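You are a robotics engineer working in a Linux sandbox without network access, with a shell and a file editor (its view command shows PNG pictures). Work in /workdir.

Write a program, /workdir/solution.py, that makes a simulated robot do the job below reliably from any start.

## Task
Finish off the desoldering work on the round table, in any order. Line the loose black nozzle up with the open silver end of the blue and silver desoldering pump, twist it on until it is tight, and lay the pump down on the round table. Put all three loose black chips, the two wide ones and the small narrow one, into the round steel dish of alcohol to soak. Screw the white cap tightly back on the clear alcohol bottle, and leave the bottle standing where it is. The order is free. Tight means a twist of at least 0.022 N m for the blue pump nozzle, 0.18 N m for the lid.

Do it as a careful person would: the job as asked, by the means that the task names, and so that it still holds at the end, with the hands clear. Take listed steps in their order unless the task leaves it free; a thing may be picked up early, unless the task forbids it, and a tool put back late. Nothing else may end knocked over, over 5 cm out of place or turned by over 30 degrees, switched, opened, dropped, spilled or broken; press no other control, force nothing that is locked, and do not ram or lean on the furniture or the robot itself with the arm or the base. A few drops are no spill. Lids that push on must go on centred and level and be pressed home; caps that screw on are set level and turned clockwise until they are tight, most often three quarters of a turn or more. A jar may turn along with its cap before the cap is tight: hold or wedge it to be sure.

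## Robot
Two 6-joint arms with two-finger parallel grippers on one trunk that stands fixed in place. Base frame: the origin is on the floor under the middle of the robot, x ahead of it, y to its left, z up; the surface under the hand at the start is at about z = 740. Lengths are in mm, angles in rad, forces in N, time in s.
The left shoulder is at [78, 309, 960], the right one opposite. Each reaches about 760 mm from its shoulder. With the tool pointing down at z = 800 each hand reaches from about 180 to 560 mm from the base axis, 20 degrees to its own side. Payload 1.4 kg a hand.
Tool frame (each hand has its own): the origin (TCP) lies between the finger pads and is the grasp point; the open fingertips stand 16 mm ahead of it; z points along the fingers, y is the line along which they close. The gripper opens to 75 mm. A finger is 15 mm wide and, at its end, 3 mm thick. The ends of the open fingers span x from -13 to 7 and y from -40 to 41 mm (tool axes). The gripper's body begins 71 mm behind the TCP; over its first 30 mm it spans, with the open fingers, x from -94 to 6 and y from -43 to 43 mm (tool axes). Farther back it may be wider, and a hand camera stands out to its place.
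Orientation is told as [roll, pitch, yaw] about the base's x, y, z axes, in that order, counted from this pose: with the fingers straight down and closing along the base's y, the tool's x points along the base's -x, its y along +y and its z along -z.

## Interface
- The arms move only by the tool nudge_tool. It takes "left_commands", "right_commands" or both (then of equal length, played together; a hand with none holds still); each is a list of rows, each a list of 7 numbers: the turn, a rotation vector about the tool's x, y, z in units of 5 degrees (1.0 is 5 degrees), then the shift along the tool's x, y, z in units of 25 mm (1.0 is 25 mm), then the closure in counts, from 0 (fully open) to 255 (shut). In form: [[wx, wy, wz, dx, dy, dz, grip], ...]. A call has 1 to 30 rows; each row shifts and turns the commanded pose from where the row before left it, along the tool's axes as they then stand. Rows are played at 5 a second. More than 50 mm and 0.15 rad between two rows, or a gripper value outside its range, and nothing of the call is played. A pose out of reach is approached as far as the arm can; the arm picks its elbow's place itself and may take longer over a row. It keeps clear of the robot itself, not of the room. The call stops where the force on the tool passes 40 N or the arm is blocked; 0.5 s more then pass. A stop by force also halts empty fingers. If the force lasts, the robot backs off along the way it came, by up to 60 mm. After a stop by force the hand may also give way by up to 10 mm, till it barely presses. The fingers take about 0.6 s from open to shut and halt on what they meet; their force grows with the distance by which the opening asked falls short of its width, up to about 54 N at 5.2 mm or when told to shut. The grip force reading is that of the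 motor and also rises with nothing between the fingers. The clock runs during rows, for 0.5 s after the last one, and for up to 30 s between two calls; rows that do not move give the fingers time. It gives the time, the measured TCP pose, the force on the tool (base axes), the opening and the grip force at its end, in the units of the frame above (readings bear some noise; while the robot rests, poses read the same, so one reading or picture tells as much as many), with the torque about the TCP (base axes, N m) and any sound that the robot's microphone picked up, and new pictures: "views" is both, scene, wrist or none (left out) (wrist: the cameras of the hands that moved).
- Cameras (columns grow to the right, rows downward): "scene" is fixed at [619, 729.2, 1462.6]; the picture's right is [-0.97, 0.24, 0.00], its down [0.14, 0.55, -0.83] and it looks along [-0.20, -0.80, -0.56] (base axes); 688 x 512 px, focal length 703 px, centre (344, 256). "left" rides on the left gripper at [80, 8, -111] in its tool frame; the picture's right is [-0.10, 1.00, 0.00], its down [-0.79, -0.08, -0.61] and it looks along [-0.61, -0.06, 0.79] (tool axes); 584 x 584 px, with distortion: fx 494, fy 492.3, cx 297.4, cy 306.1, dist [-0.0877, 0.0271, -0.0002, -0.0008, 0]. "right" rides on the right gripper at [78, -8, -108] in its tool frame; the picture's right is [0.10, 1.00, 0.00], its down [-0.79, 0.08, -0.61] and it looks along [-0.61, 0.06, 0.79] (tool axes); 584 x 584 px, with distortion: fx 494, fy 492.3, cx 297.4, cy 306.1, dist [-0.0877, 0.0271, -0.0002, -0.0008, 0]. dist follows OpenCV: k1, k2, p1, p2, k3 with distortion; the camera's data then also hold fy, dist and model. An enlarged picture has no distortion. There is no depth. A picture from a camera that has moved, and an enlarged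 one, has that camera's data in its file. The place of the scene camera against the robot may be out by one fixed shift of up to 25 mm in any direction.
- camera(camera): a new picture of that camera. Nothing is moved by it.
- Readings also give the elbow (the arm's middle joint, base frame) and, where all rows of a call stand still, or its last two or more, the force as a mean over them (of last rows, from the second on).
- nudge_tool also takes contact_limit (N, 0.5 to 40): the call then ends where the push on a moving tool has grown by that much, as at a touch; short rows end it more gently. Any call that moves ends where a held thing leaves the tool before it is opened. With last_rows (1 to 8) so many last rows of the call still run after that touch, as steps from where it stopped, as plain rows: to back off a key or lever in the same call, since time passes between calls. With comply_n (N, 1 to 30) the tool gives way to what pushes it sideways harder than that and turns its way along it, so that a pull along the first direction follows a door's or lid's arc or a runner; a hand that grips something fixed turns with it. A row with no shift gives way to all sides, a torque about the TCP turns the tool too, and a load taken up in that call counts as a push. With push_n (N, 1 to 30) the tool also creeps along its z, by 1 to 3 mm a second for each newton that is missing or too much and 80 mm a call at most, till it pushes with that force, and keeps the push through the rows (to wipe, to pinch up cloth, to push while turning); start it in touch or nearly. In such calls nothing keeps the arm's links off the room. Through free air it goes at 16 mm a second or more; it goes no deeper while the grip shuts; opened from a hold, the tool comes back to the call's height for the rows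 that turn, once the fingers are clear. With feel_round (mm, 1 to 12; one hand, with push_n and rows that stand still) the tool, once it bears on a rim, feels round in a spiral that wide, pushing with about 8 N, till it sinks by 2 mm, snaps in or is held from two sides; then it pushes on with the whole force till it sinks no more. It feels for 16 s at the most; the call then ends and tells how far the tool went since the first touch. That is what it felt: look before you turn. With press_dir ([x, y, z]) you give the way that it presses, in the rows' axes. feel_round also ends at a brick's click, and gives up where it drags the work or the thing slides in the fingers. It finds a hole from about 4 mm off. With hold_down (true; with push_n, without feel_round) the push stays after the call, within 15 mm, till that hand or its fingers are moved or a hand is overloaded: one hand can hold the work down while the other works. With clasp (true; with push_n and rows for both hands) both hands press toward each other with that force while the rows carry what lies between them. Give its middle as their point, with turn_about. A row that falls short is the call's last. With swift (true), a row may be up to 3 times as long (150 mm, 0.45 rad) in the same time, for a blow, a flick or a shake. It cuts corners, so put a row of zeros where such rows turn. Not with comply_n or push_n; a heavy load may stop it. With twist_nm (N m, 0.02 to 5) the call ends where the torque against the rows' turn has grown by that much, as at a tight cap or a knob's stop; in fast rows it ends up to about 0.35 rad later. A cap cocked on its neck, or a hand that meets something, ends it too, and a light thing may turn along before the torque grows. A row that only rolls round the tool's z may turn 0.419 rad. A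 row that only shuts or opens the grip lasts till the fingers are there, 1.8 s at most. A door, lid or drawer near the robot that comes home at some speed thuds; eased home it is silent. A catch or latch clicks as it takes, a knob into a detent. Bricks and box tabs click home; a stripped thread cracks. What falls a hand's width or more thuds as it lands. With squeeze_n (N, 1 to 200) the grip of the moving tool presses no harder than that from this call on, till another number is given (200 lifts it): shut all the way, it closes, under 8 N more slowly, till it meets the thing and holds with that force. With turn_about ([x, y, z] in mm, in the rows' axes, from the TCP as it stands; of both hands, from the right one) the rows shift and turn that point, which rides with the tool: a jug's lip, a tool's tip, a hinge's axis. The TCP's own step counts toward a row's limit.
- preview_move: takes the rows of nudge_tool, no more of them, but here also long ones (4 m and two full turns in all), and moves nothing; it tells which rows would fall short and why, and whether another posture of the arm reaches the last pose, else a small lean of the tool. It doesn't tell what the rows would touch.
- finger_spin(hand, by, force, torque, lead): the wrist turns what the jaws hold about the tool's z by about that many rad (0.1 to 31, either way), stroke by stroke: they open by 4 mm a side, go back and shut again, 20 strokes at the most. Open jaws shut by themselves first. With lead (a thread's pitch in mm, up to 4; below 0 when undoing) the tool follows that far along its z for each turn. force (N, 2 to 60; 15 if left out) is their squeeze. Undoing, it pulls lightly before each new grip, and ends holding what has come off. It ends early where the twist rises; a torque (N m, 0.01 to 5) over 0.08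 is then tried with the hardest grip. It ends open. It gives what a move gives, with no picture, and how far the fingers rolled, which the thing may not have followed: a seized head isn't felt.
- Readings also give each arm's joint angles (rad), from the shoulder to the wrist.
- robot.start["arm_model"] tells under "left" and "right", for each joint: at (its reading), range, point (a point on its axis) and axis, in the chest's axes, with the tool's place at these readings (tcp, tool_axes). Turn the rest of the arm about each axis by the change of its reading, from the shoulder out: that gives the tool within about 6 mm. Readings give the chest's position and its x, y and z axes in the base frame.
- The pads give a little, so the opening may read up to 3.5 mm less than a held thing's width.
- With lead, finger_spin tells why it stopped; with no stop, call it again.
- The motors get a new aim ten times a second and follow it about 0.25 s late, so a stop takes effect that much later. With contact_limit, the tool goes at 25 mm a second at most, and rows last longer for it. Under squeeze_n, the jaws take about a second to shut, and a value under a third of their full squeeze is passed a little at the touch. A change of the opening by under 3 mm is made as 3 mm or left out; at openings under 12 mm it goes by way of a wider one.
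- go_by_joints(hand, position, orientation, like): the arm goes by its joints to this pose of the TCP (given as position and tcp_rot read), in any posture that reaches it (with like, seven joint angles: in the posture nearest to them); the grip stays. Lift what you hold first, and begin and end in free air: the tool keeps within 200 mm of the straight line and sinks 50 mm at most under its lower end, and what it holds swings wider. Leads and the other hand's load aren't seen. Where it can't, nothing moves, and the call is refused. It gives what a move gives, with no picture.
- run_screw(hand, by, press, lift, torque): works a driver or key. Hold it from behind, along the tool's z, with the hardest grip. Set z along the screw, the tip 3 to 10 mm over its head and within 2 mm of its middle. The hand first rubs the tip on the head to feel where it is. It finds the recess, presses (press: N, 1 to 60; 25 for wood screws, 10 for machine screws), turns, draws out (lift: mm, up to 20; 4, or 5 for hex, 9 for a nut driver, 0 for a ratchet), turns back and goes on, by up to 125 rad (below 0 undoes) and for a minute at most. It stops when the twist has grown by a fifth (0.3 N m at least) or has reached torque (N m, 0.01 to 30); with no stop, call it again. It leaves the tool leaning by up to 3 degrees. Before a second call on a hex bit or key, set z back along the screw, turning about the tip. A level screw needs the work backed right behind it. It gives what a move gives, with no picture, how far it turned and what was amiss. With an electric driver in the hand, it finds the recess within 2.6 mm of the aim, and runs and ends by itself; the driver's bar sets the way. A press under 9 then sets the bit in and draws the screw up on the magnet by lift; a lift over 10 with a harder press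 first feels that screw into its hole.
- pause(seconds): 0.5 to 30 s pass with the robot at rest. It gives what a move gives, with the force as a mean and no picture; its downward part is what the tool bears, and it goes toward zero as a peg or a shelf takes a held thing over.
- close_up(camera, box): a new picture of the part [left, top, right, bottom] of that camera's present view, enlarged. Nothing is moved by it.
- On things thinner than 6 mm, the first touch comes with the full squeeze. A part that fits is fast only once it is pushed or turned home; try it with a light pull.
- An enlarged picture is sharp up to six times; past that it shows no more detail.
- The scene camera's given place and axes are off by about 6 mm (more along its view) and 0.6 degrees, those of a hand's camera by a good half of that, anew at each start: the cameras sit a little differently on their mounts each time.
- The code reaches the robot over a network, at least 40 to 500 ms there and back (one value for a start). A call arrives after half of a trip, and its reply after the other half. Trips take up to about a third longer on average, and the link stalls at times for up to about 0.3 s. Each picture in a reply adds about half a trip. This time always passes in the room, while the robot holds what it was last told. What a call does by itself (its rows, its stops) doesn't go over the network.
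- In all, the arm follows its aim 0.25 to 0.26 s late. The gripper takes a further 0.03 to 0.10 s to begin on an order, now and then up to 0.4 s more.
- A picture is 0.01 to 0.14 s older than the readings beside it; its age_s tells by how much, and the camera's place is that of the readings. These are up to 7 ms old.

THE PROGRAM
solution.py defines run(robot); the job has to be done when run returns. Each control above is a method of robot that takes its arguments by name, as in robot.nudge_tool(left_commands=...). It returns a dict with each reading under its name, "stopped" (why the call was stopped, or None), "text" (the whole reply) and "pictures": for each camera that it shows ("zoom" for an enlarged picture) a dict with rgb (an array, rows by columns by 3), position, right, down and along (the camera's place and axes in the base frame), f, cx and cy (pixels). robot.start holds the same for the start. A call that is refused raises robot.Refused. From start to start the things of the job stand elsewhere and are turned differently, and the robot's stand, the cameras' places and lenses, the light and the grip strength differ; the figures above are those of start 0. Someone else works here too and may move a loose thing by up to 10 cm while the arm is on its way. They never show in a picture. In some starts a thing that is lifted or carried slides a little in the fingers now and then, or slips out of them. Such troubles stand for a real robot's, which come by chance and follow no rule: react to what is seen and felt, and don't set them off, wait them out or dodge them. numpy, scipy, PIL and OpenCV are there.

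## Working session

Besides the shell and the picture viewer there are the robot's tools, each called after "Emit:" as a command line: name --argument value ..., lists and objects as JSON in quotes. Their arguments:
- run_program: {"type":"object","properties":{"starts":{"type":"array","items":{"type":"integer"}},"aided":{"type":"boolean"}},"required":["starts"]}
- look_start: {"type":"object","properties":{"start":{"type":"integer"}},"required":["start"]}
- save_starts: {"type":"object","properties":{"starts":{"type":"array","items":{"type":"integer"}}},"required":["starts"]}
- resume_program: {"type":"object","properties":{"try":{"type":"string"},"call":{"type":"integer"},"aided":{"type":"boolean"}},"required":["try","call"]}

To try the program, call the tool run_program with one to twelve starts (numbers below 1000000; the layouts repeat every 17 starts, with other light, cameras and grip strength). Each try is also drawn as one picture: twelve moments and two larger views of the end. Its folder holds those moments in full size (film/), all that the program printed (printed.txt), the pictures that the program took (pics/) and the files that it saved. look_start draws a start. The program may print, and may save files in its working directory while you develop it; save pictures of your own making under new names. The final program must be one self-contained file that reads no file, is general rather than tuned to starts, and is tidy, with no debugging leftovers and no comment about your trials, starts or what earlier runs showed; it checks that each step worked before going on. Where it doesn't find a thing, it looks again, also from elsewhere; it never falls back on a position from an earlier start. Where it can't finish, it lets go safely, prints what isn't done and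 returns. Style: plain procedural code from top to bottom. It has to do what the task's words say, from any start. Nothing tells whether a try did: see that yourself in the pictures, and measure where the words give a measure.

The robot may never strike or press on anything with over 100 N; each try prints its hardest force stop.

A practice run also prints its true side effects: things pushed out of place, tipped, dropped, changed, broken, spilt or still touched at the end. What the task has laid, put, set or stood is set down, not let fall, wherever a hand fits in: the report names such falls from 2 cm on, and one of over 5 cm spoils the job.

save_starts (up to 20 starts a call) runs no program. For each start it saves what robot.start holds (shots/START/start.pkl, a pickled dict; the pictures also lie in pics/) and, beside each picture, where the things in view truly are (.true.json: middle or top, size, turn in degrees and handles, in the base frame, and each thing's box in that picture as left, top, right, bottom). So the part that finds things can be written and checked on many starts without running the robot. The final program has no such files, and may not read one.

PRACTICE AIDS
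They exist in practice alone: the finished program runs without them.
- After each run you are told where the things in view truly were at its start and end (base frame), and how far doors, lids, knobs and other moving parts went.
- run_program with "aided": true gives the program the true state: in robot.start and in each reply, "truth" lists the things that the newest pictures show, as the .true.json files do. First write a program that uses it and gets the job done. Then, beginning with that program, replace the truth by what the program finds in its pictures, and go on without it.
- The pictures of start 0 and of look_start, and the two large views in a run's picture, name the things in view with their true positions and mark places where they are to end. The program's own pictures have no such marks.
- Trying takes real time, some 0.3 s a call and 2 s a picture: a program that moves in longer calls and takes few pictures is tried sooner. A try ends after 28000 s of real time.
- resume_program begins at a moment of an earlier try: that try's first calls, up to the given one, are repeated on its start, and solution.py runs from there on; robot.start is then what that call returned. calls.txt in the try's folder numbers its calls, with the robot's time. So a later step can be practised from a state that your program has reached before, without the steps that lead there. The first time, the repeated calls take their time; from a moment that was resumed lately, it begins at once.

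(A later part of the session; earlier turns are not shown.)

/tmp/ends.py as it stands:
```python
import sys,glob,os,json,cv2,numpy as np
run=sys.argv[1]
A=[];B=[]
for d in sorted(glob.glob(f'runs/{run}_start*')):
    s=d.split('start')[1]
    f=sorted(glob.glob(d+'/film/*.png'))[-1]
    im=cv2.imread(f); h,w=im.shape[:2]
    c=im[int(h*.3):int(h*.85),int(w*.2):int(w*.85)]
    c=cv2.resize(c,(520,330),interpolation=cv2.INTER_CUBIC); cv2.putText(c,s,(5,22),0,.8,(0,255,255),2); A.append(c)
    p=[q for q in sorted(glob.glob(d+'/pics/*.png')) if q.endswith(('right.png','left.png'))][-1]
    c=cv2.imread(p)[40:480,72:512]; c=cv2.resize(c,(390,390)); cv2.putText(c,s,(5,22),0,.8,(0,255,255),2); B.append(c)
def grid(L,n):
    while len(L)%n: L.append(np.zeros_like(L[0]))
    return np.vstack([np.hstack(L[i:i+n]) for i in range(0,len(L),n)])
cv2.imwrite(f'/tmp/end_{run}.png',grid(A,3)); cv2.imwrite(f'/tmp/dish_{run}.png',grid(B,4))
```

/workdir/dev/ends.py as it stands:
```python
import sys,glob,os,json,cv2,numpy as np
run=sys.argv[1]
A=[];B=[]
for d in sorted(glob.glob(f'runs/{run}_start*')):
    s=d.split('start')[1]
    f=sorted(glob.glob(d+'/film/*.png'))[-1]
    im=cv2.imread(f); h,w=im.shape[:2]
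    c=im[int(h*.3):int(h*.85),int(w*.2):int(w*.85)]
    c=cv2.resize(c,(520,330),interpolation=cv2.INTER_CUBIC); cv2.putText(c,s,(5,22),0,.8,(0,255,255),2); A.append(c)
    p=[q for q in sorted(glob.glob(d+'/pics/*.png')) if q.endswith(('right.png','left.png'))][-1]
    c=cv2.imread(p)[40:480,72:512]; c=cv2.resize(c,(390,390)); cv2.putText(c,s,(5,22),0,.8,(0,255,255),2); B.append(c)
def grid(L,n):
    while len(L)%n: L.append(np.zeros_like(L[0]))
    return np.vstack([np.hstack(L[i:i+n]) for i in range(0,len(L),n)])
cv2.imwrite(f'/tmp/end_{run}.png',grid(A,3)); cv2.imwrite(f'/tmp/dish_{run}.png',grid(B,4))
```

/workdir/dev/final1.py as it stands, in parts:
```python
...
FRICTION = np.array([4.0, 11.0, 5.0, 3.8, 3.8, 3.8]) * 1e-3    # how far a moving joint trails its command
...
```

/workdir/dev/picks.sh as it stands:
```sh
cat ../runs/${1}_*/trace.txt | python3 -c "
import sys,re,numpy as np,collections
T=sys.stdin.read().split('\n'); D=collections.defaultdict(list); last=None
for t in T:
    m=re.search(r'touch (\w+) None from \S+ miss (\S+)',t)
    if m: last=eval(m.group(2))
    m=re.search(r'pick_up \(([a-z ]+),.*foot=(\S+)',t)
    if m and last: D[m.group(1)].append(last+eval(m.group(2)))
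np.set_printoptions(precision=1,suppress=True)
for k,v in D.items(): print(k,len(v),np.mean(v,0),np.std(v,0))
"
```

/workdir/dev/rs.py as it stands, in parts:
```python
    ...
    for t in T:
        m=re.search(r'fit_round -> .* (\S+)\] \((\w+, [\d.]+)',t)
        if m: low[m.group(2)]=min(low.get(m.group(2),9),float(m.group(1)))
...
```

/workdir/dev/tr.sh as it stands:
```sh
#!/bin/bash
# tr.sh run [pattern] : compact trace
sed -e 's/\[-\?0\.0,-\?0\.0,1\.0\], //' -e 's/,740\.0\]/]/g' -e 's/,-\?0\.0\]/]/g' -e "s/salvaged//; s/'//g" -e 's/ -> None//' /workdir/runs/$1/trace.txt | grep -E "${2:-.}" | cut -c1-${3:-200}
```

```bash
cd /workdir; cp dev/final1.py solution.py
cd dev; python3 rs.py 044 | cut -c1-170; bash picks.sh 044; ./tr.sh 044_start217 'ARRIVAL|MISSED|RAISED|SOUND' 200;  ./tr.sh 044_start348 'ARRIVAL|MISSED|RAISED|SOUND|p pump|pick_up .pump' 200; cd ..; python3 dev/ends.py 044
```

```text
217 pk11 cap FFFFFFT 273° Mz0.16 noz FFFTT rel 62.1 52.0 61.0 | di65 cap96 bot72 cob68 noz89 pu37 mou83 wi77 na31 | F12 unreg0 
316 pk1 cap FFFTT 268° Mz0.23 noz FFFFTT rel 55.7 58.4 56.9 | di64 cap98 bot74 cob68 noz93 pu45 mou88 wi73 na55 | F12 unreg0 
332 pk1 cap FFFTT 277° Mz0.28 noz FFFTT rel 57.5 47.9 52.6 | di61 cap92 bot67 cob79 noz90 pu38 mou67 wi0 na92 | F9 unreg0 
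338 pk1 cap FFFTT 274° Mz0.33 noz FFFTT rel 56.9 55.3 54.5 | di53 cap96 bot70 cob90 noz88 pu43 mou80 wi75 na84 | F10 unreg2 
341 pk2 cap FFFTT 273° Mz0.22 noz FFFTT rel 60.9 55.0 55.1 | di56 cap96 bot63 cob82 noz89 pu44 mou73 wi0 na83 | F7 unreg0 
343 pk9 cap FFFFT 281° Mz0.07 noz FFFTT rel 54.1 51.3 54.4 | di61 cap96 bot68 cob88 noz92 pu43 mou68 wi81 na90 | F9 unreg0 
345 pk59 cap FFFTT 267° Mz0.18 noz FFTT rel 58.8 56.1 54.6 | di67 cap77 bot65 noz95 pu43 mou68 wi74 na82 cob69 | F9 unreg0 
348 pk12 cap FFFTT 272° Mz0.16 noz FFFFTT rel 47.5 46.8 57.8 | di59 cap92 bot60 cob79 noz93 pu39 wi74 na85 mou77 | F13 unreg0 
352 pk11 cap FFFTT 273° Mz0.15 noz FFFTTT rel 52.7 55.4 53.0 | di57 cap98 bot70 cob69 noz94 pu43 mou77 wi79 na86 | F9 unreg0 
356 pk16 cap FFFTT 273° Mz0.25 noz FFFTT rel 52.9 56.7 53.3 | di55 cap83 bot72 cob90 noz95 pu40 mou64 wi74 na67 | F9 unreg0 
cap 11 [-0.1  0.1  0.4  1.7  0.  17.9] [0.6 0.5 0.8 0.6 0.  0.5]
nozzle 12 [ 0.3 -0.2  0.7  2.6  0.  17.5] [1.2 0.8 0.9 1.3 0.1 0.5]
pump 12 [ 0.   0.3  0.4 28.3 -0.  17.4] [0.7 0.7 0.9 0.3 0.1 0.7]
wide chip 20 [ 0.4  0.1  0.7  4.3  0.2 17.3] [0.7 0.6 0.7 1.7 1.2 0.7]
narrow chip 10 [ 0.6  0.4  0.7  4.7 -0.  16.9] [0.8 0.6 0.6 2.1 0.  0.4]
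[192 266.5] ARRIVAL right [-1.2,-1.5,-11.7] 8 [attempt, close_bottle, tighten_cap, settle] [0.79, 1.35, 0.61, -0.09, 0.88, -0.24] [11.1, 10.5, -3.2]
[240 327.6] pick_up (pump, [461.5,-10.7], 0.67, 0.74) [left, 3.14, 0.0] w=18.0 foot=[28.4,-0.1,16.8]
[291 437.8] MISSED wide chip 31.0 0.0
[291 437.8] pick_up RAISED Trouble(the fingers missed the wide chip)
[407 644.8] pick_up (pump, [446.0,-26.9], 0.67, 0.64) [left, 3.14, 0.0] w=18.3 foot=[28.6,0.1,17.4]
[503 829.2] pick_up (pump, [427.5,-31.8], 0.63, 0.68) [left, 3.14, 0.0] w=18.0 foot=[28.0,0.1,16.6]
```

```bash
cd /workdir/dev; ./tr.sh 044_start345 'touch.* cap from|fit_round|pick_up|seat_cap' 130 | head -90 | awk '/touch/{print $1,$8,$9,$11} !/touch/{print}' | sed -e 's/fit_round -> //' -e 's/(whole, 24.85, 70.1)/B/; s/(far, 13.6, 15.5)/C/'
```

```text
[31 90.3] [[290.6,102.9], 0.88] C d=[0.13,-0.02]
[36 95.5] [[290.5,102.9], 0.77] C d=[-0.13,-0.02]
[40 102.1] pick_up (cap, [290.5,102.9], 0.0, 0.85) [left, 5.5, 0.19] w=26.7 foot=[1.4,-0.0,17.8]
[44 109.5] [[449.3,224.4], 0.68] B d=[-0.16,0.44]
[45 109.5] [[-1.2,-0.1,18.9], [-0.19,0.0,-0.98], 1.0] C d=[-2.5,-0.1,1.1]
[48 112.9] [[449.5,224.5], 0.72] B d=[0.12,0.1]
[49 112.9] [[-1.3,-0.1,19.0], [-0.18,0.0,-0.98], 1.0] C d=[-0.14,-0.01,0.16]
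[52 miss [1.0,-0.6,3.7] [450.6,223.7,870.2]
[55 miss [1.0,-0.4,3.5] [450.6,224.1,870.0]
[61 miss [0.5,-0.6,3.6] [450.0,223.9,870.2]
[65 132.4] [[449.4,224.6], 0.67] B d=[-0.07,0.1]
[66 132.4] [[-1.4,-0.1,19.1], [-0.18,0.0,-0.98], 1.0] C d=[-0.09,-0.0,0.11]
[70 miss [0.3,-0.2,2.6] [449.7,224.3,869.2]
[71 miss [0.7,-0.5,8.8] [450.1,224.0,868.9]
[79 miss [1.6,0.3,2.9] [451.1,224.8,869.4]
[80 miss [1.7,-0.1,9.1] [451.3,224.4,869.1]
[87 miss [1.2,-0.3,2.8] [450.8,224.1,869.4]
[88 miss [1.1,-0.4,9.1] [450.8,224.0,869.1]
[92 165.8] [[449.4,224.5], 0.68] B d=[0.05,-0.04]
[93 165.8] [[-1.5,-0.1,19.2], [-0.18,0.0,-0.98], 0.98] C d=[-0.06,0.01,0.07]
[98 miss [1.3,-0.9,3.2] [450.8,223.9,869.7]
[100 miss [0.6,0.0,3.1] [450.0,224.3,869.6]
[105 miss [1.4,-0.4,2.9] [451.2,224.2,869.4]
[106 miss [1.8,0.2,9.3] [451.7,224.8,869.3]
[110 187.5] [[449.6,224.5], 0.68] B d=[0.14,0.03]
[111 187.5] [[-1.5,-0.1,19.3], [-0.17,0.0,-0.98], 1.0] C d=[-0.03,0.0,0.03]
[117 miss [0.5,-1.2,2.6] [449.8,223.5,869.1]
[118 miss [0.9,-0.2,9.1] [450.3,224.5,869.1]
[121 miss [1.5,-0.6,3.2] [451.4,223.5,869.7]
[126 miss [0.3,-0.4,3.1] [450.1,224.5,869.7]
[130 211.3] [[449.5,224.5], 0.65] B d=[-0.08,-0.08]
[131 211.3] [[-1.5,-0.1,19.3], [-0.17,-0.0,-0.98], 1.0] C d=[-0.02,0.01,0.02]
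[135 miss [0.3,-0.3,3.1] [449.5,223.9,869.6]
[141 miss [0.6,-0.3,3.0] [450.6,224.0,869.5]
[142 miss [1.1,-0.1,9.2] [451.2,224.2,869.2]
[146 miss [0.9,-0.4,3.0] [450.1,224.4,869.5]
[147 miss [1.3,-0.7,9.2] [450.7,224.1,869.2]
[151 236.9] [[449.7,224.5], 0.71] B d=[0.15,0.04]
[152 236.9] [[-1.6,-0.1,19.3], [-0.17,-0.0,-0.99], 1.0] C d=[-0.03,-0.01,0.03]
[157 miss [0.7,0.1,3.3] [450.3,223.9,869.8]
[165 miss [1.3,0.3,3.2] [451.7,225.3,869.7]
[171 miss [1.5,-0.9,3.3] [450.5,223.6,869.8]
[175 263.9] [[449.6,224.5], 0.72] B d=[-0.02,-0.03]
[176 263.9] [[-1.5,-0.1,19.3], [-0.17,-0.0,-0.99], 0.98] C d=[0.0,0.01,-0.01]
[182 miss [0.4,-0.3,3.1] [450.7,223.6,869.6]
[187 miss [0.3,-0.5,3.3] [450.0,224.7,869.8]
[190 miss [0.6,0.3,3.3] [449.7,224.0,869.8]
[194 285.6] [[449.6,224.5], 0.69] B d=[-0.02,-0.0]
[195 285.6] [[-1.6,-0.1,19.3], [-0.17,-0.0,-0.99], 1.0] C d=[-0.01,-0.01,0.01]
[198 miss [1.2,-0.5,3.4] [451.9,224.1,869.9]
[203 miss [1.4,-0.1,3.5] [450.3,224.9,870.0]
[208 miss [1.1,0.2,3.6] [451.0,223.7,870.1]
[212 306.2] [[449.6,224.5], 0.68] B d=[-0.0,-0.0]
[213 306.2] [[-1.6,-0.1,19.3], [-0.17,-0.0,-0.99], 0.98] C d=[-0.01,0.0]
[220 miss [1.0,-0.7,3.2] [451.2,224.7,869.7]
[228 miss [1.1,-0.3,3.9] [449.7,223.8,870.5]
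[232 miss [1.8,-0.2,3.1] [452.7,223.7,869.6]
[236 332.6] [[449.7,224.5], 0.69] B d=[0.05,0.0]
[237 332.6] [[-1.6,-0.1,19.3], [-0.17,-0.0,-0.99], 0.96] C d=[-0.01,0.01,0.01]
[244 miss [0.8,-0.9,3.2] [450.0,224.7,869.7]
[247 miss [1.0,0.3,3.1] [450.4,223.6,869.7]
[255 miss [0.5,-0.3,3.3] [451.3,224.8,869.8]
[259 358.5] [[449.7,224.5], 0.69] B d=[0.0,-0.02]
[260 358.5] [[-1.6,-0.1,19.3], [-0.17,-0.0,-0.99], 0.98] C d=[0.01,0.01]
[268 miss [0.9,0.3,3.1] [449.2,225.1,869.7]
[272 miss [1.5,-0.1,3.3] [452.1,223.1,869.9]
[278 miss [0.2,0.0,3.1] [450.2,226.0,869.6]
[282 384.3] [[449.7,224.5], 0.7] B d=[0.02,0.03]
[283 384.3] [[-1.6,-0.1,19.3], [-0.17,-0.0,-0.99], 1.0] C d=[-0.01,-0.0,0.01]
[290 miss [1.6,-0.2,4.2] [450.3,223.3,870.7]
[298 miss [1.9,-1.0,3.2] [453.3,223.3,869.8]
[306 miss [0.5,-0.3,3.0] [449.0,225.4,869.5]
[307 miss [1.3,-0.5,9.3] [449.9,225.2,869.3]
[308 416.4] seat_cap RAISED Trouble("the cap does not sink onto the bottles neck")
[315 miss [0.3,-0.1,1.1] [305.9,102.3,738.4]
[348 516.7] [[331.0,-51.7], 0.96] (near, 9.84, 0) d=[0.41,0.31]
[353 522.1] [[331.0,-51.7], 0.96] (near, 9.84, 0) d=[0.02,-0.01]
[357 529.2] pick_up (nozzle, [331.0,-51.7], 0.0, 0.73) [right, 0.52, 0.19] w=19.8 foot=[2.5,0.1,16.9]
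[373 563.5] pick_up (pump, [383.2,53.3], 0.63, 0.72) [left, 3.14, 0.0] w=18.2 foot=[28.4,-0.1,17.3]
[393 616.6] [[380.2,-98.8,941.9], [0.01,0.01,1.0], 0.68] (whole, 9.25, 0) d=[-0.08,0.11,-0.15]
[397 620.1] [[2.1,0.2,17.2], [-0.18,-0.0,-0.98], 0.96] (near, 9.84, 0) d=[-0.46,0.15,0.34]
[398 620.1] [[380.3,-99.7,941.8], [-0.01,-0.0,1.0], 0.78] (whole, 9.25, 0) d=[0.07,-0.9,-0.06]
[409 646.3] [[380.4,-99.6,943.2], [0.0,-0.02,1.0], 0.95] (near, 9.84, 0) d=[-0.12,-0.17,-0.1]
[420 672.5] [[379.7,-100.1,942.8], [0.01,-0.02,1.0], 0.97] (near, 9.84, 0) d=[-0.07,0.01,-0.58]
[457 755.4] pick_up (wide chip, [463.1,-185.7], 2.09, 0.88) [right, -1.57, 0.4] w=30.0 foot=[5.0,0.0,18.2]
[488 815.9] pick_up (wide chip, [504.1,-225.2], 4.37, 0.74) [right, 1.57, 0.0] w=30.4 foot=[1.2,0.0,15.6]
[516 869.5] pick_up (narrow chip, [472.1,-130.8], 2.13, 0.9) [right, -1.57, 0.25] w=18.5 foot=[3.0,0.0,16.6]
[537 912.4] [[305.1,104.9], 0.81] C d=[0.18,-0.02]
[542 918.0] [[305.0,104.8], 0.83] C d=[-0.17,-0.03]
[546 924.9] pick_up (cap, [305.0,104.8], 0.0, 0.87) [left, 5.76, 0.19] w=26.7 foot=[2.0,0.0,17.9]
```

```bash
cd /workdir; ls; cmp solution.py dev/final1.py && echo same; ls dev dev/p; wc -l dev/p/*; ls /tmp/end_044.png /tmp/dish_044.png
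```

```text
__pycache__
dev
pics
runs
shots
solution.py
start0
same
dev:
build.sh
bv.pkl
cal
calls.py
dishes.py
e1.py
e10.py
e11.py
e12.py
e2.py
e3.py
e4.py
e5.py
e6.py
e7.py
e8.py
e9.py
ed.py
ends.py
fake.py
final1.py
joints.py
kin.py
lay
lay.py
ld.py
lib0.py
m0.png
m1.png
m2.png
map10.png
map2.png
map4.png
mkset.py
mont.py
o0.txt
o1.txt
p
p_036
p_final1
picks.sh
reg.py
reg10.pkl
reg2.pkl
reg4.pkl
rs.py
seat.pkl
set
sol.py
summ.py
t1.py
t10.py
t11.py
t12.py
t13.py
t14.py
t15.py
t16.py
t17.py
t18.py
t19.py
t2.py
t20.py
t21.py
t22.py
t23.py
t24.py
t25.py
t26.py
t27.py
t28.py
t29.py
t3.py
t30.py
t31.py
t32.py
t33.py
t34.py
t35.py
t36.py
t37.py
t38.py
t39.py
t4.py
t40.py
t41.py
t42.py
t43.py
t44.py
t45.py
t46.py
t47.py
t48.py
t49.py
t5.py
t50.py
t51.py
t52.py
t53.py
t54.py
t55.py
t56.py
t57.py
t6.py
t60.py
t61.py
t62.py
t63.py
t64.py
t65.py
t66.py
t67.py
t68.py
t69.py
t7.py
t70.py
t71.py
t72.py
t73.py
t74.py
t75.py
t76.py
t77.py
t78.py
t79.py
t8.py
t80.py
t81.py
t82.py
t83.py
t84.py
t85.py
t86.py
t87.py
t88.py
t89.py
t9.py
t90.py
t91.py
t92.py
t93.py
t94.py
t95.py
t96.py
t97.py
t98.py
t99.py
tr.sh
two.pkl
undefined.py
v.png
vis0.py
x1.py
x10.py
x11.py
x12.py
x13.py
x2.py
x20.py
x21.py
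x22.py
x23.py
x24.py
x25.py
x26.py
x27.py
x3.py
x4.py
x5.py
x6.py
x7.py
x8.py
x9.py

dev/p:
a_head.py
b_kin.py
c_move.py
d_view.py
e_cloth.py
f_survey.py
g_find.py
h_fit.py
i_space.py
j_look.py
k_pick.py
l_screw.py
m_cap.py
n_nozzle.py
o_chips.py
p_run.py
y_log.py
   72 dev/p/a_head.py
  112 dev/p/b_kin.py
  116 dev/p/c_move.py
   87 dev/p/d_view.py
   99 dev/p/e_cloth.py
  155 dev/p/f_survey.py
  237 dev/p/g_find.py
   96 dev/p/h_fit.py
  116 dev/p/i_space.py
  108 dev/p/j_look.py
  220 dev/p/k_pick.py
   89 dev/p/l_screw.py
  134 dev/p/m_cap.py
  160 dev/p/n_nozzle.py
  129 dev/p/o_chips.py
   59 dev/p/p_run.py
   77 dev/p/y_log.py
 2066 total
/tmp/dish_044.png
/tmp/end_044.png
```

View /tmp/dish_044.png

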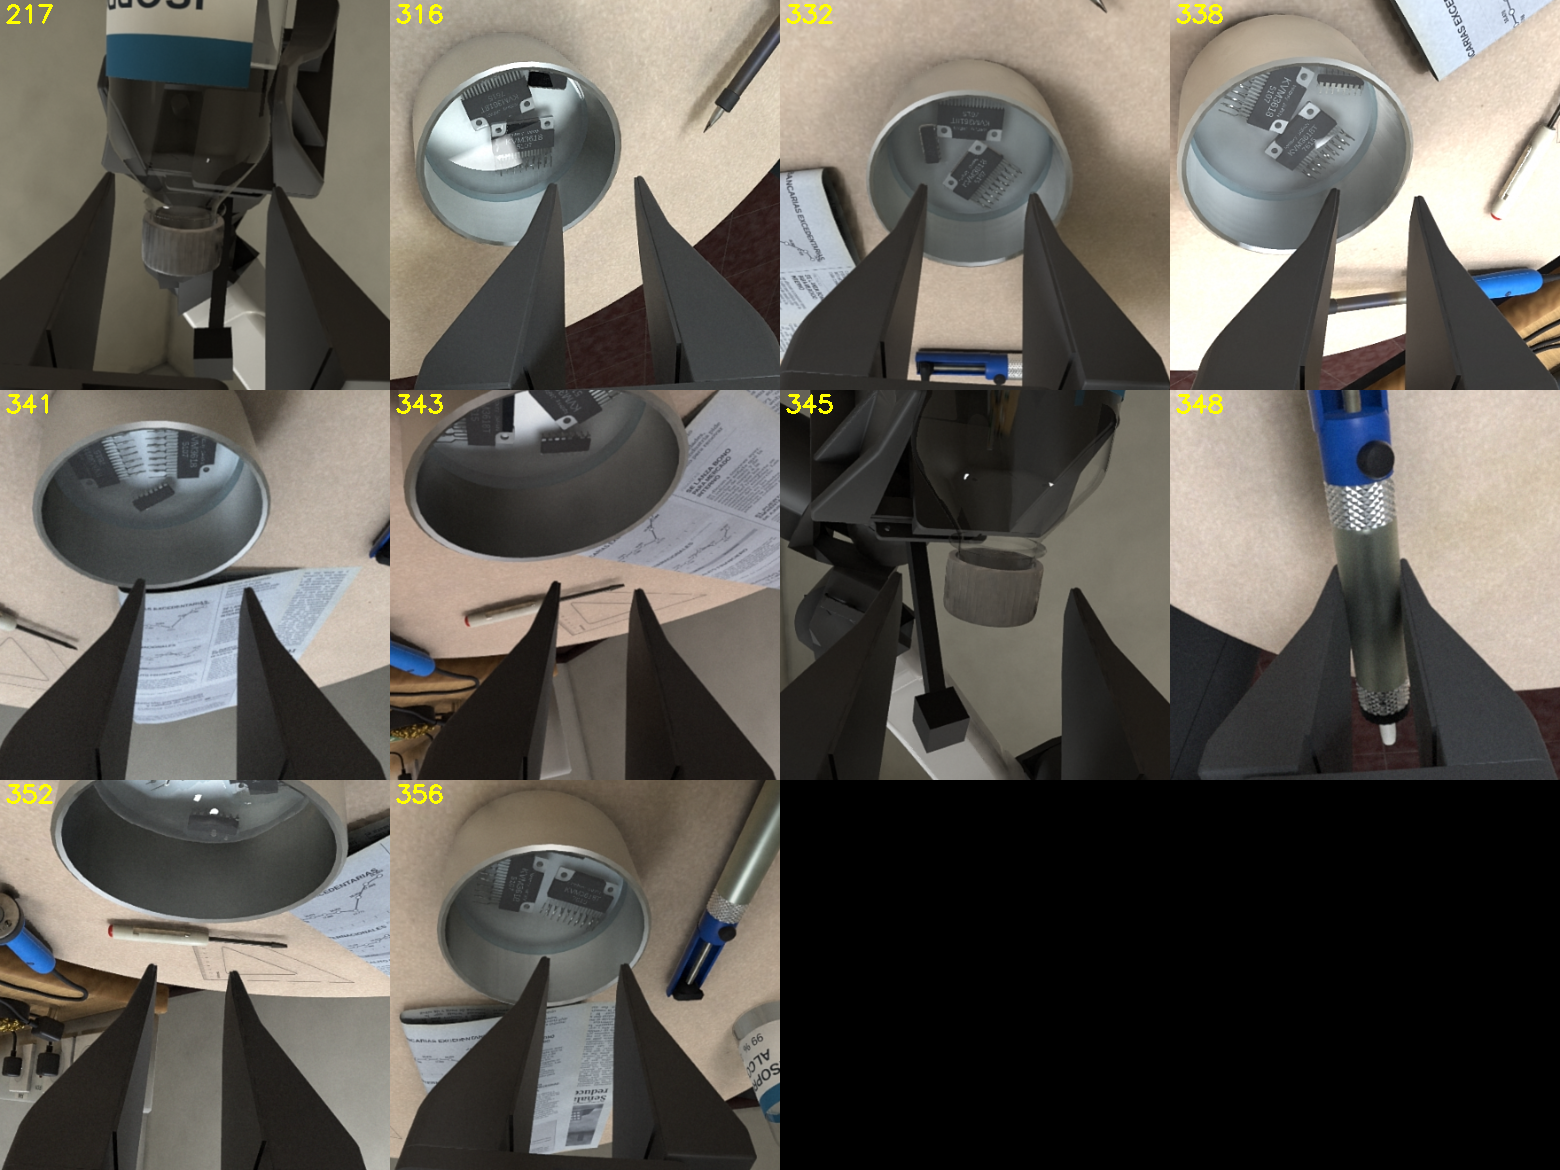

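View /tmp/end_044.png

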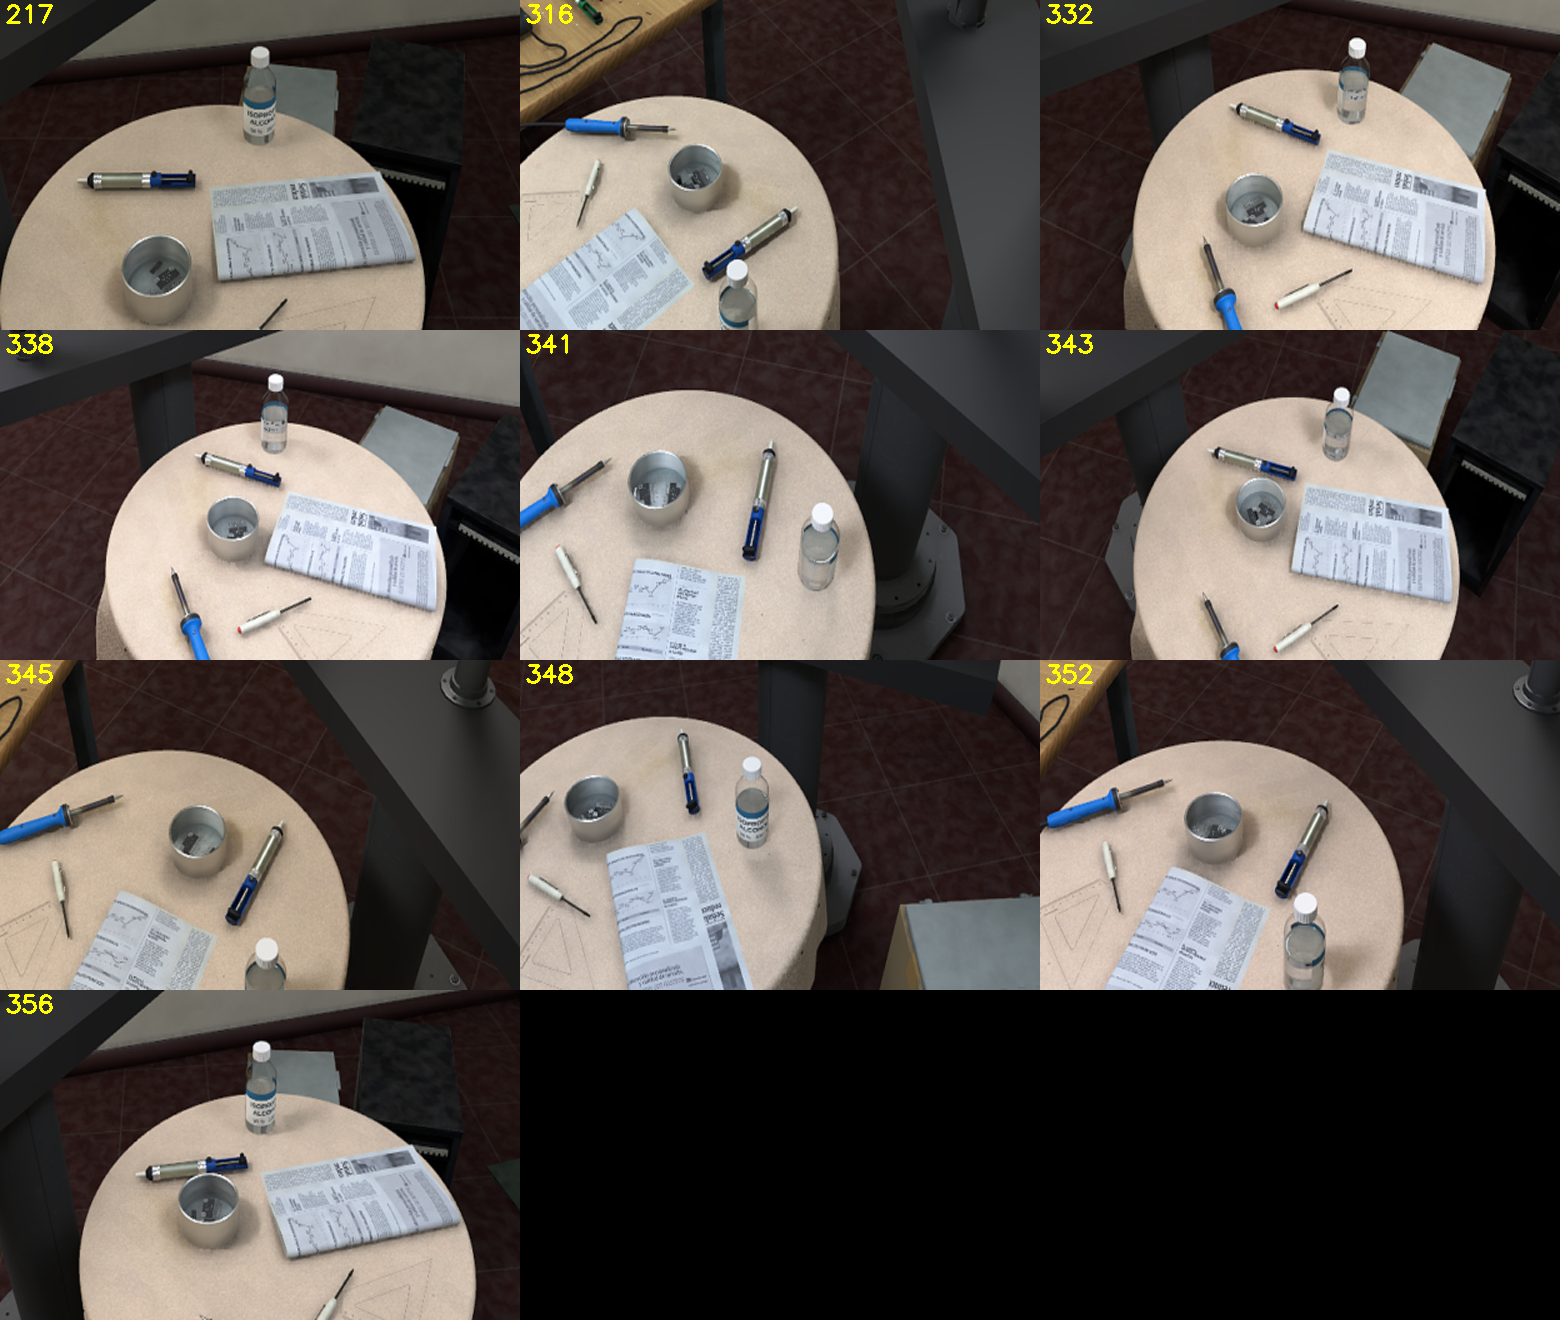

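```bash
cd /workdir/dev/p; cat a_head.py b_kin.py c_move.py
```

```text
"""Finish off the desoldering work: chips into the dish, nozzle on the pump, cap on the bottle.

The arms' readings are several degrees off, so every hand picture is matched against the
weave of the tablecloth as the scene camera sees it.  That gives the true pose of the hand.
All places below are in that table frame, in mm; angles are in rad.
"""
from itertools import product

import cv2
import numpy as np
from scipy.optimize import least_squares
from scipy.spatial import cKDTree
from scipy.spatial.transform import Rotation

HANDS = ("left", "right")
TABLE_Z = 740.0
TABLE_RADIUS = 283.0
CLEAR_Z = 945.0                    # height of the TCP at which the fingers pass over everything
TIP = 16.0                         # the fingertips stand this far ahead of the TCP
UP = np.array([0.0, 0.0, 1.0])
TOOL_DOWN = np.diag([-1.0, 1.0, -1.0])
JOINTS = [0, 1, 3, 4, 5, 6]        # the readings' third joint is fixed
SAG = np.radians([0.0, 0.05, 0.05, 0.7, 0.6, 0.3])    # usual give of each joint per N m

state = {}                         # the robot, its latest readings, the table and the things
arms = {}                          # for each hand: its model, calibration and last command


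class Trouble(Exception):
    """A step did not work out."""


# ---------------------------------------------------------------- geometry

def norm(v):
    return float(np.linalg.norm(v))


def unit(v):
    return np.asarray(v, float) / norm(v)


def turn(rotvec):
    return cv2.Rodrigues(np.asarray(rotvec, float))[0]


def rotvec_of(matrix):
    return Rotation.from_matrix(matrix).as_rotvec()


def orthonormal(matrix):
    u, _, vt = np.linalg.svd(matrix)
    return u @ vt


def attitude(yaw, lean=0.0):
    """Tool axes: turned by yaw, the fingers leaning away from the camera's side by lean."""
    return turn([0, 0, yaw]) @ turn([0, -lean, 0]) @ TOOL_DOWN


def heading(angle):
    return np.array([np.cos(angle), np.sin(angle), 0.0])


def wrap(angle):
    return (angle + np.pi) % (2 * np.pi) - np.pi


def at_height(point, height):
    return np.array([point[0], point[1], TABLE_Z + height])


# ---------------------------------------------------------------- arm model

def load_arm(hand, start):
    model = start["arm_model"][hand]
    chest = np.array(start["chest position"], float)
    axes = np.array(model["axis"], float)[JOINTS]
    camera = make_view(start["pictures"][hand])
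    position, rotation = read_pose(hand, start)
    arm = dict(at=np.array(model["at"])[JOINTS], limits=np.array(model["range"])[JOINTS],
               points=np.array(model["point"])[JOINTS] + chest,
               axes=axes / np.linalg.norm(axes, axis=1)[:, None],
               tcp=np.array(model["tcp"]) + chest, tool=orthonormal(np.array(model["tool_axes"]).T),
               eye=rotation.T @ (camera["C"] - position), eye_axes=rotation.T @ camera["R"],
               offsets=np.zeros(6), sag=SAG.copy(), shift=np.zeros(3),
               fix=(np.zeros(3), np.zeros(3)), grip=0, held=None)
    arm["limits"][2, 0] = 0.5    # the elbow stays bent
    arms[hand] = arm
    arm["aim"] = read_joints(hand)


def chain(hand, q):
    """The tool's place and axes, and each joint's point and axis, at the joint angles q."""
    arm = arms[hand]
    rotation, shift, points, axes = np.eye(3), np.zeros(3), [], []
    for point, axis, angle in zip(arm["points"], arm["axes"], q - arm["at"]):
        points.append(rotation @ point + shift)
        axes.append(rotation @ axis)
        step = turn(axis * angle)
        shift = shift + rotation @ (point - step @ point)
        rotation = rotation @ step
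    return rotation @ arm["tcp"] + shift, rotation @ arm["tool"], np.array(points), np.array(axes)


def gravity_torques(hand, q):
    position, rotation, points, axes = chain(hand, q)
    middles = np.array([(points[1] + points[2]) / 2, (points[2] + points[3]) / 2, points[4],
                        points[5], position + rotation @ [-44, 0, -90]])
    weights = np.array([1.5, 1.0, 0.45, 0.4, 0.7]) * 9.81e-3
    torques = np.zeros(6)
    for j in range(1, 6):
        lever = weights[j - 1:] @ (middles[j - 1:] - points[j])
        torques[j] = axes[j, 1] * lever[0] - axes[j, 0] * lever[1]
    return torques


def true_chain(hand, q):
    """As chain, but where the arm truly stands when its joints read q."""
    arm = arms[hand]
    position, rotation, points, axes = chain(hand, q + arm["offsets"] + arm["sag"] * gravity_torques(hand, q))
    shift = arm["shift"] + arm["fix"][0]
    return position + shift, turn(arm["fix"][1]) @ rotation, points + shift, axes


def solve_joints(hand, position, rotation, q, model=true_chain, steps=40, margin=0.0):
    """Joint readings near q that bring the tool to a pose, and by how much (mm) they miss it."""
    low, high = (arms[hand]["limits"] + [margin, -margin]).T
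    for _ in range(steps):
        here, axes_here, points, axes = model(hand, q)
        error = np.r_[position - here, 200 * cv2.Rodrigues(rotation @ axes_here.T)[0].ravel()]
        if norm(error) < 0.02:
            break
        jacobian = np.vstack([np.cross(axes, here - points).T, 200 * axes.T])
        pull = jacobian.T @ error
        jacobian *= ((q > low) | (pull > 0)) & ((q < high) | (pull < 0))
        step = np.linalg.solve(jacobian.T @ jacobian + 50 * np.eye(6), jacobian.T @ error)
        moved = np.clip(q + step * min(1.0, 0.4 / np.abs(step).max()), low, high)
        if np.abs(moved - q).max() < 1e-4:
            break
        q = moved
    return q, norm(error)


def bearing(hand, point):
    """The direction from an arm's base to a point."""
    base = arms[hand]["points"][0]
    return np.arctan2(point[1] - base[1], point[0] - base[0])


def posture(hand, position, rotation, margin=0.06):
    """Joint readings for a pose, well inside their ranges, or None."""
    side = 1.0 if hand == "right" else -1.0
    towards = bearing(hand, position)
    roll = wrap(towards - np.arctan2(-rotation[0, 1], rotation[1, 1]))
    seed = np.array([side * towards, 0.7, 1.3, 1.0, np.pi / 2, np.clip(side * roll, -2, 2)])
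    q, miss = solve_joints(hand, position, rotation, seed)
    low, high = arms[hand]["limits"].T
    return q if miss < 0.3 and np.all(q > low + margin) and np.all(q < high - margin) else None


def read_pose(hand, readings):
    rotation = Rotation.from_euler("xyz", readings[hand + "_tcp_rot"]).as_matrix() @ TOOL_DOWN
    return np.array(readings[hand + "_position"], float), rotation


def read_joints(hand):
    """The joint readings, refined by the finer reading of the tool's place."""
    q = np.array(state["readings"][hand + "_joint angles"], float)[JOINTS]
    return solve_joints(hand, *read_pose(hand, state["readings"]), q, chain, steps=2, margin=-0.5)[0]


def tool_pose(hand):
    return true_chain(hand, read_joints(hand))[:2]


def other_than(hand):
    return HANDS[hand == "left"]


def opening(hand):
    return state["readings"][hand + "_grip_width"]


# ---------------------------------------------------------------- moving

FRICTION = np.array([2.2, 10.0, 3.2, 2.0, 2.5, 2.3]) * 1e-3    # how far a moving joint trails its command


def call(name, **arguments):
    reply = getattr(state["robot"], name)(**arguments)
    state["readings"].update({key: value for key, value in reply.items() if key != "pictures"})
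    return reply


def rows_through(hand, aims):
    """Rows for nudge_tool that lead the command through a list of joint angles."""
    rows = []
    position, rotation = chain(hand, arms[hand]["aim"])[:2]
    for q in aims:
        next_position, next_rotation = chain(hand, q)[:2]
        spin = rotvec_of(rotation.T @ next_rotation)
        parts = int(max(norm(spin) / 0.145, norm(next_position - position) / 48)) + 1
        for _ in range(parts):
            shift = rotation.T @ (next_position - position) / parts
            rows.append([*map(float, spin / parts / np.radians(5)), *map(float, shift / 25), arms[hand]["grip"]])
            rotation = rotation @ turn(spin / parts)
        position, rotation = next_position, next_rotation
    return rows


def play(hand, path, touching=False, **options):
    """Lead the joints through a list of readings.  Returns True if a twist_nm among the options ended it.

    The command runs ahead by what friction holds back.  What a hand in free air still misses
    at the end goes into the estimate of where its command stands.
    """
    drive, aims = np.zeros(6), []
    for before, q in zip([read_joints(hand), *path], path):
        drive = np.clip(drive + (q - before) / 0.002, -1, 1)
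        aims.append(q + FRICTION * drive)
    rows = rows_through(hand, aims)
    for first in range(0, len(rows), 30):
        stopped = call("nudge_tool", **{hand + "_commands": rows[first:first + 30]}, **options)["stopped"]
        if stopped:
            break
    miss = read_joints(hand) - path[-1]
    share = 0.0 if touching else 0.5 if np.abs(miss).max() < 0.03 else 1.0
    arms[hand]["aim"] = read_joints(hand) if stopped else aims[-1] + share * miss
    for holder in HANDS:
        check_hold(holder)
    if stopped and "torque" not in stopped:
        raise Trouble(f"the {hand} arm was stopped: {stopped}")
    return bool(stopped)


def check_hold(hand):
    thing = arms[hand]["held"]
    if thing and opening(hand) < thing["width"] - 4:
        arms[hand]["held"] = None
        raise Trouble(f"the {thing['kind']} slipped out of the {hand} hand")


def forget_fix(hand):
    """Drop the correction that the last picture gave; it only holds near where that was taken."""
    arms[hand]["fix"] = (np.zeros(3), np.zeros(3))


def swing(hand, q, pace=1.0):
    """Go by the joints to the readings q, through free air."""
    begin = read_joints(hand)
    distance = norm(chain(hand, q)[0] - chain(hand, begin)[0])
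    count = int(max(distance / 35, np.abs(q - begin).max() / 0.11) / pace) + 2
    shares = np.linspace(0, 1, count + 1)[1:]
    forget_fix(hand)
    play(hand, [begin + (q - begin) * (s + (1 - np.cos(np.pi * s)) / 2) / 2 for s in shares])


def line(hand, position, rotation=None, step=15.0, touching=False):
    """Move the tool straight to a pose, by rows of about step mm."""
    q = read_joints(hand)
    begin, begin_rotation = true_chain(hand, q)[:2]
    spin = np.zeros(3) if rotation is None else rotvec_of(rotation @ begin_rotation.T)
    count = int(max(norm(position - begin) / step, norm(spin) / 0.1)) + 1
    path = []
    for share in np.linspace(0, 1, count + 1)[1:]:
        q = solve_joints(hand, begin + share * (position - begin), turn(share * spin) @ begin_rotation, q)[0]
        path.append(q)
    play(hand, path, touching)


def settle(hand, position, rotation, tolerance=1.2, tries=5):
    """Correct the tool in free air until it stands at a pose, asking for less after so many tries.

    A stretched arm scatters round its aim; one that keeps missing on the same side is blocked.
    """
    misses = []
    for slack in [0] * tries + [2, 3, 4, 6, 6, 6]:
        here, axes = tool_pose(hand)
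        misses.append(position - here)
        if norm(misses[-1]) < tolerance + slack and norm(rotvec_of(rotation @ axes.T)) < 0.02 + 0.01 * slack:
            return
        if len(misses) > 3 and misses[-1] @ misses[-2] > 8 ** 2:
            break
        line(hand, position, rotation, 8)
    check_arrival(hand, position, 8)


def check_arrival(hand, position, slack):
    if norm(tool_pose(hand)[0] - position) > slack:
        raise Trouble(f"the {hand} hand did not get where it was sent")


def set_grip(hand, width, squeeze=200):
    """Open or shut the fingers to a width in mm."""
    arms[hand]["grip"] = int(round(np.clip(255 * (1 - width / 75), 0, 255)))
    if call("nudge_tool", **{hand + "_commands": [[0, 0, 0, 0, 0, 0, arms[hand]["grip"]]]}, squeeze_n=squeeze)["stopped"]:
        arms[hand]["aim"] = read_joints(hand)
```

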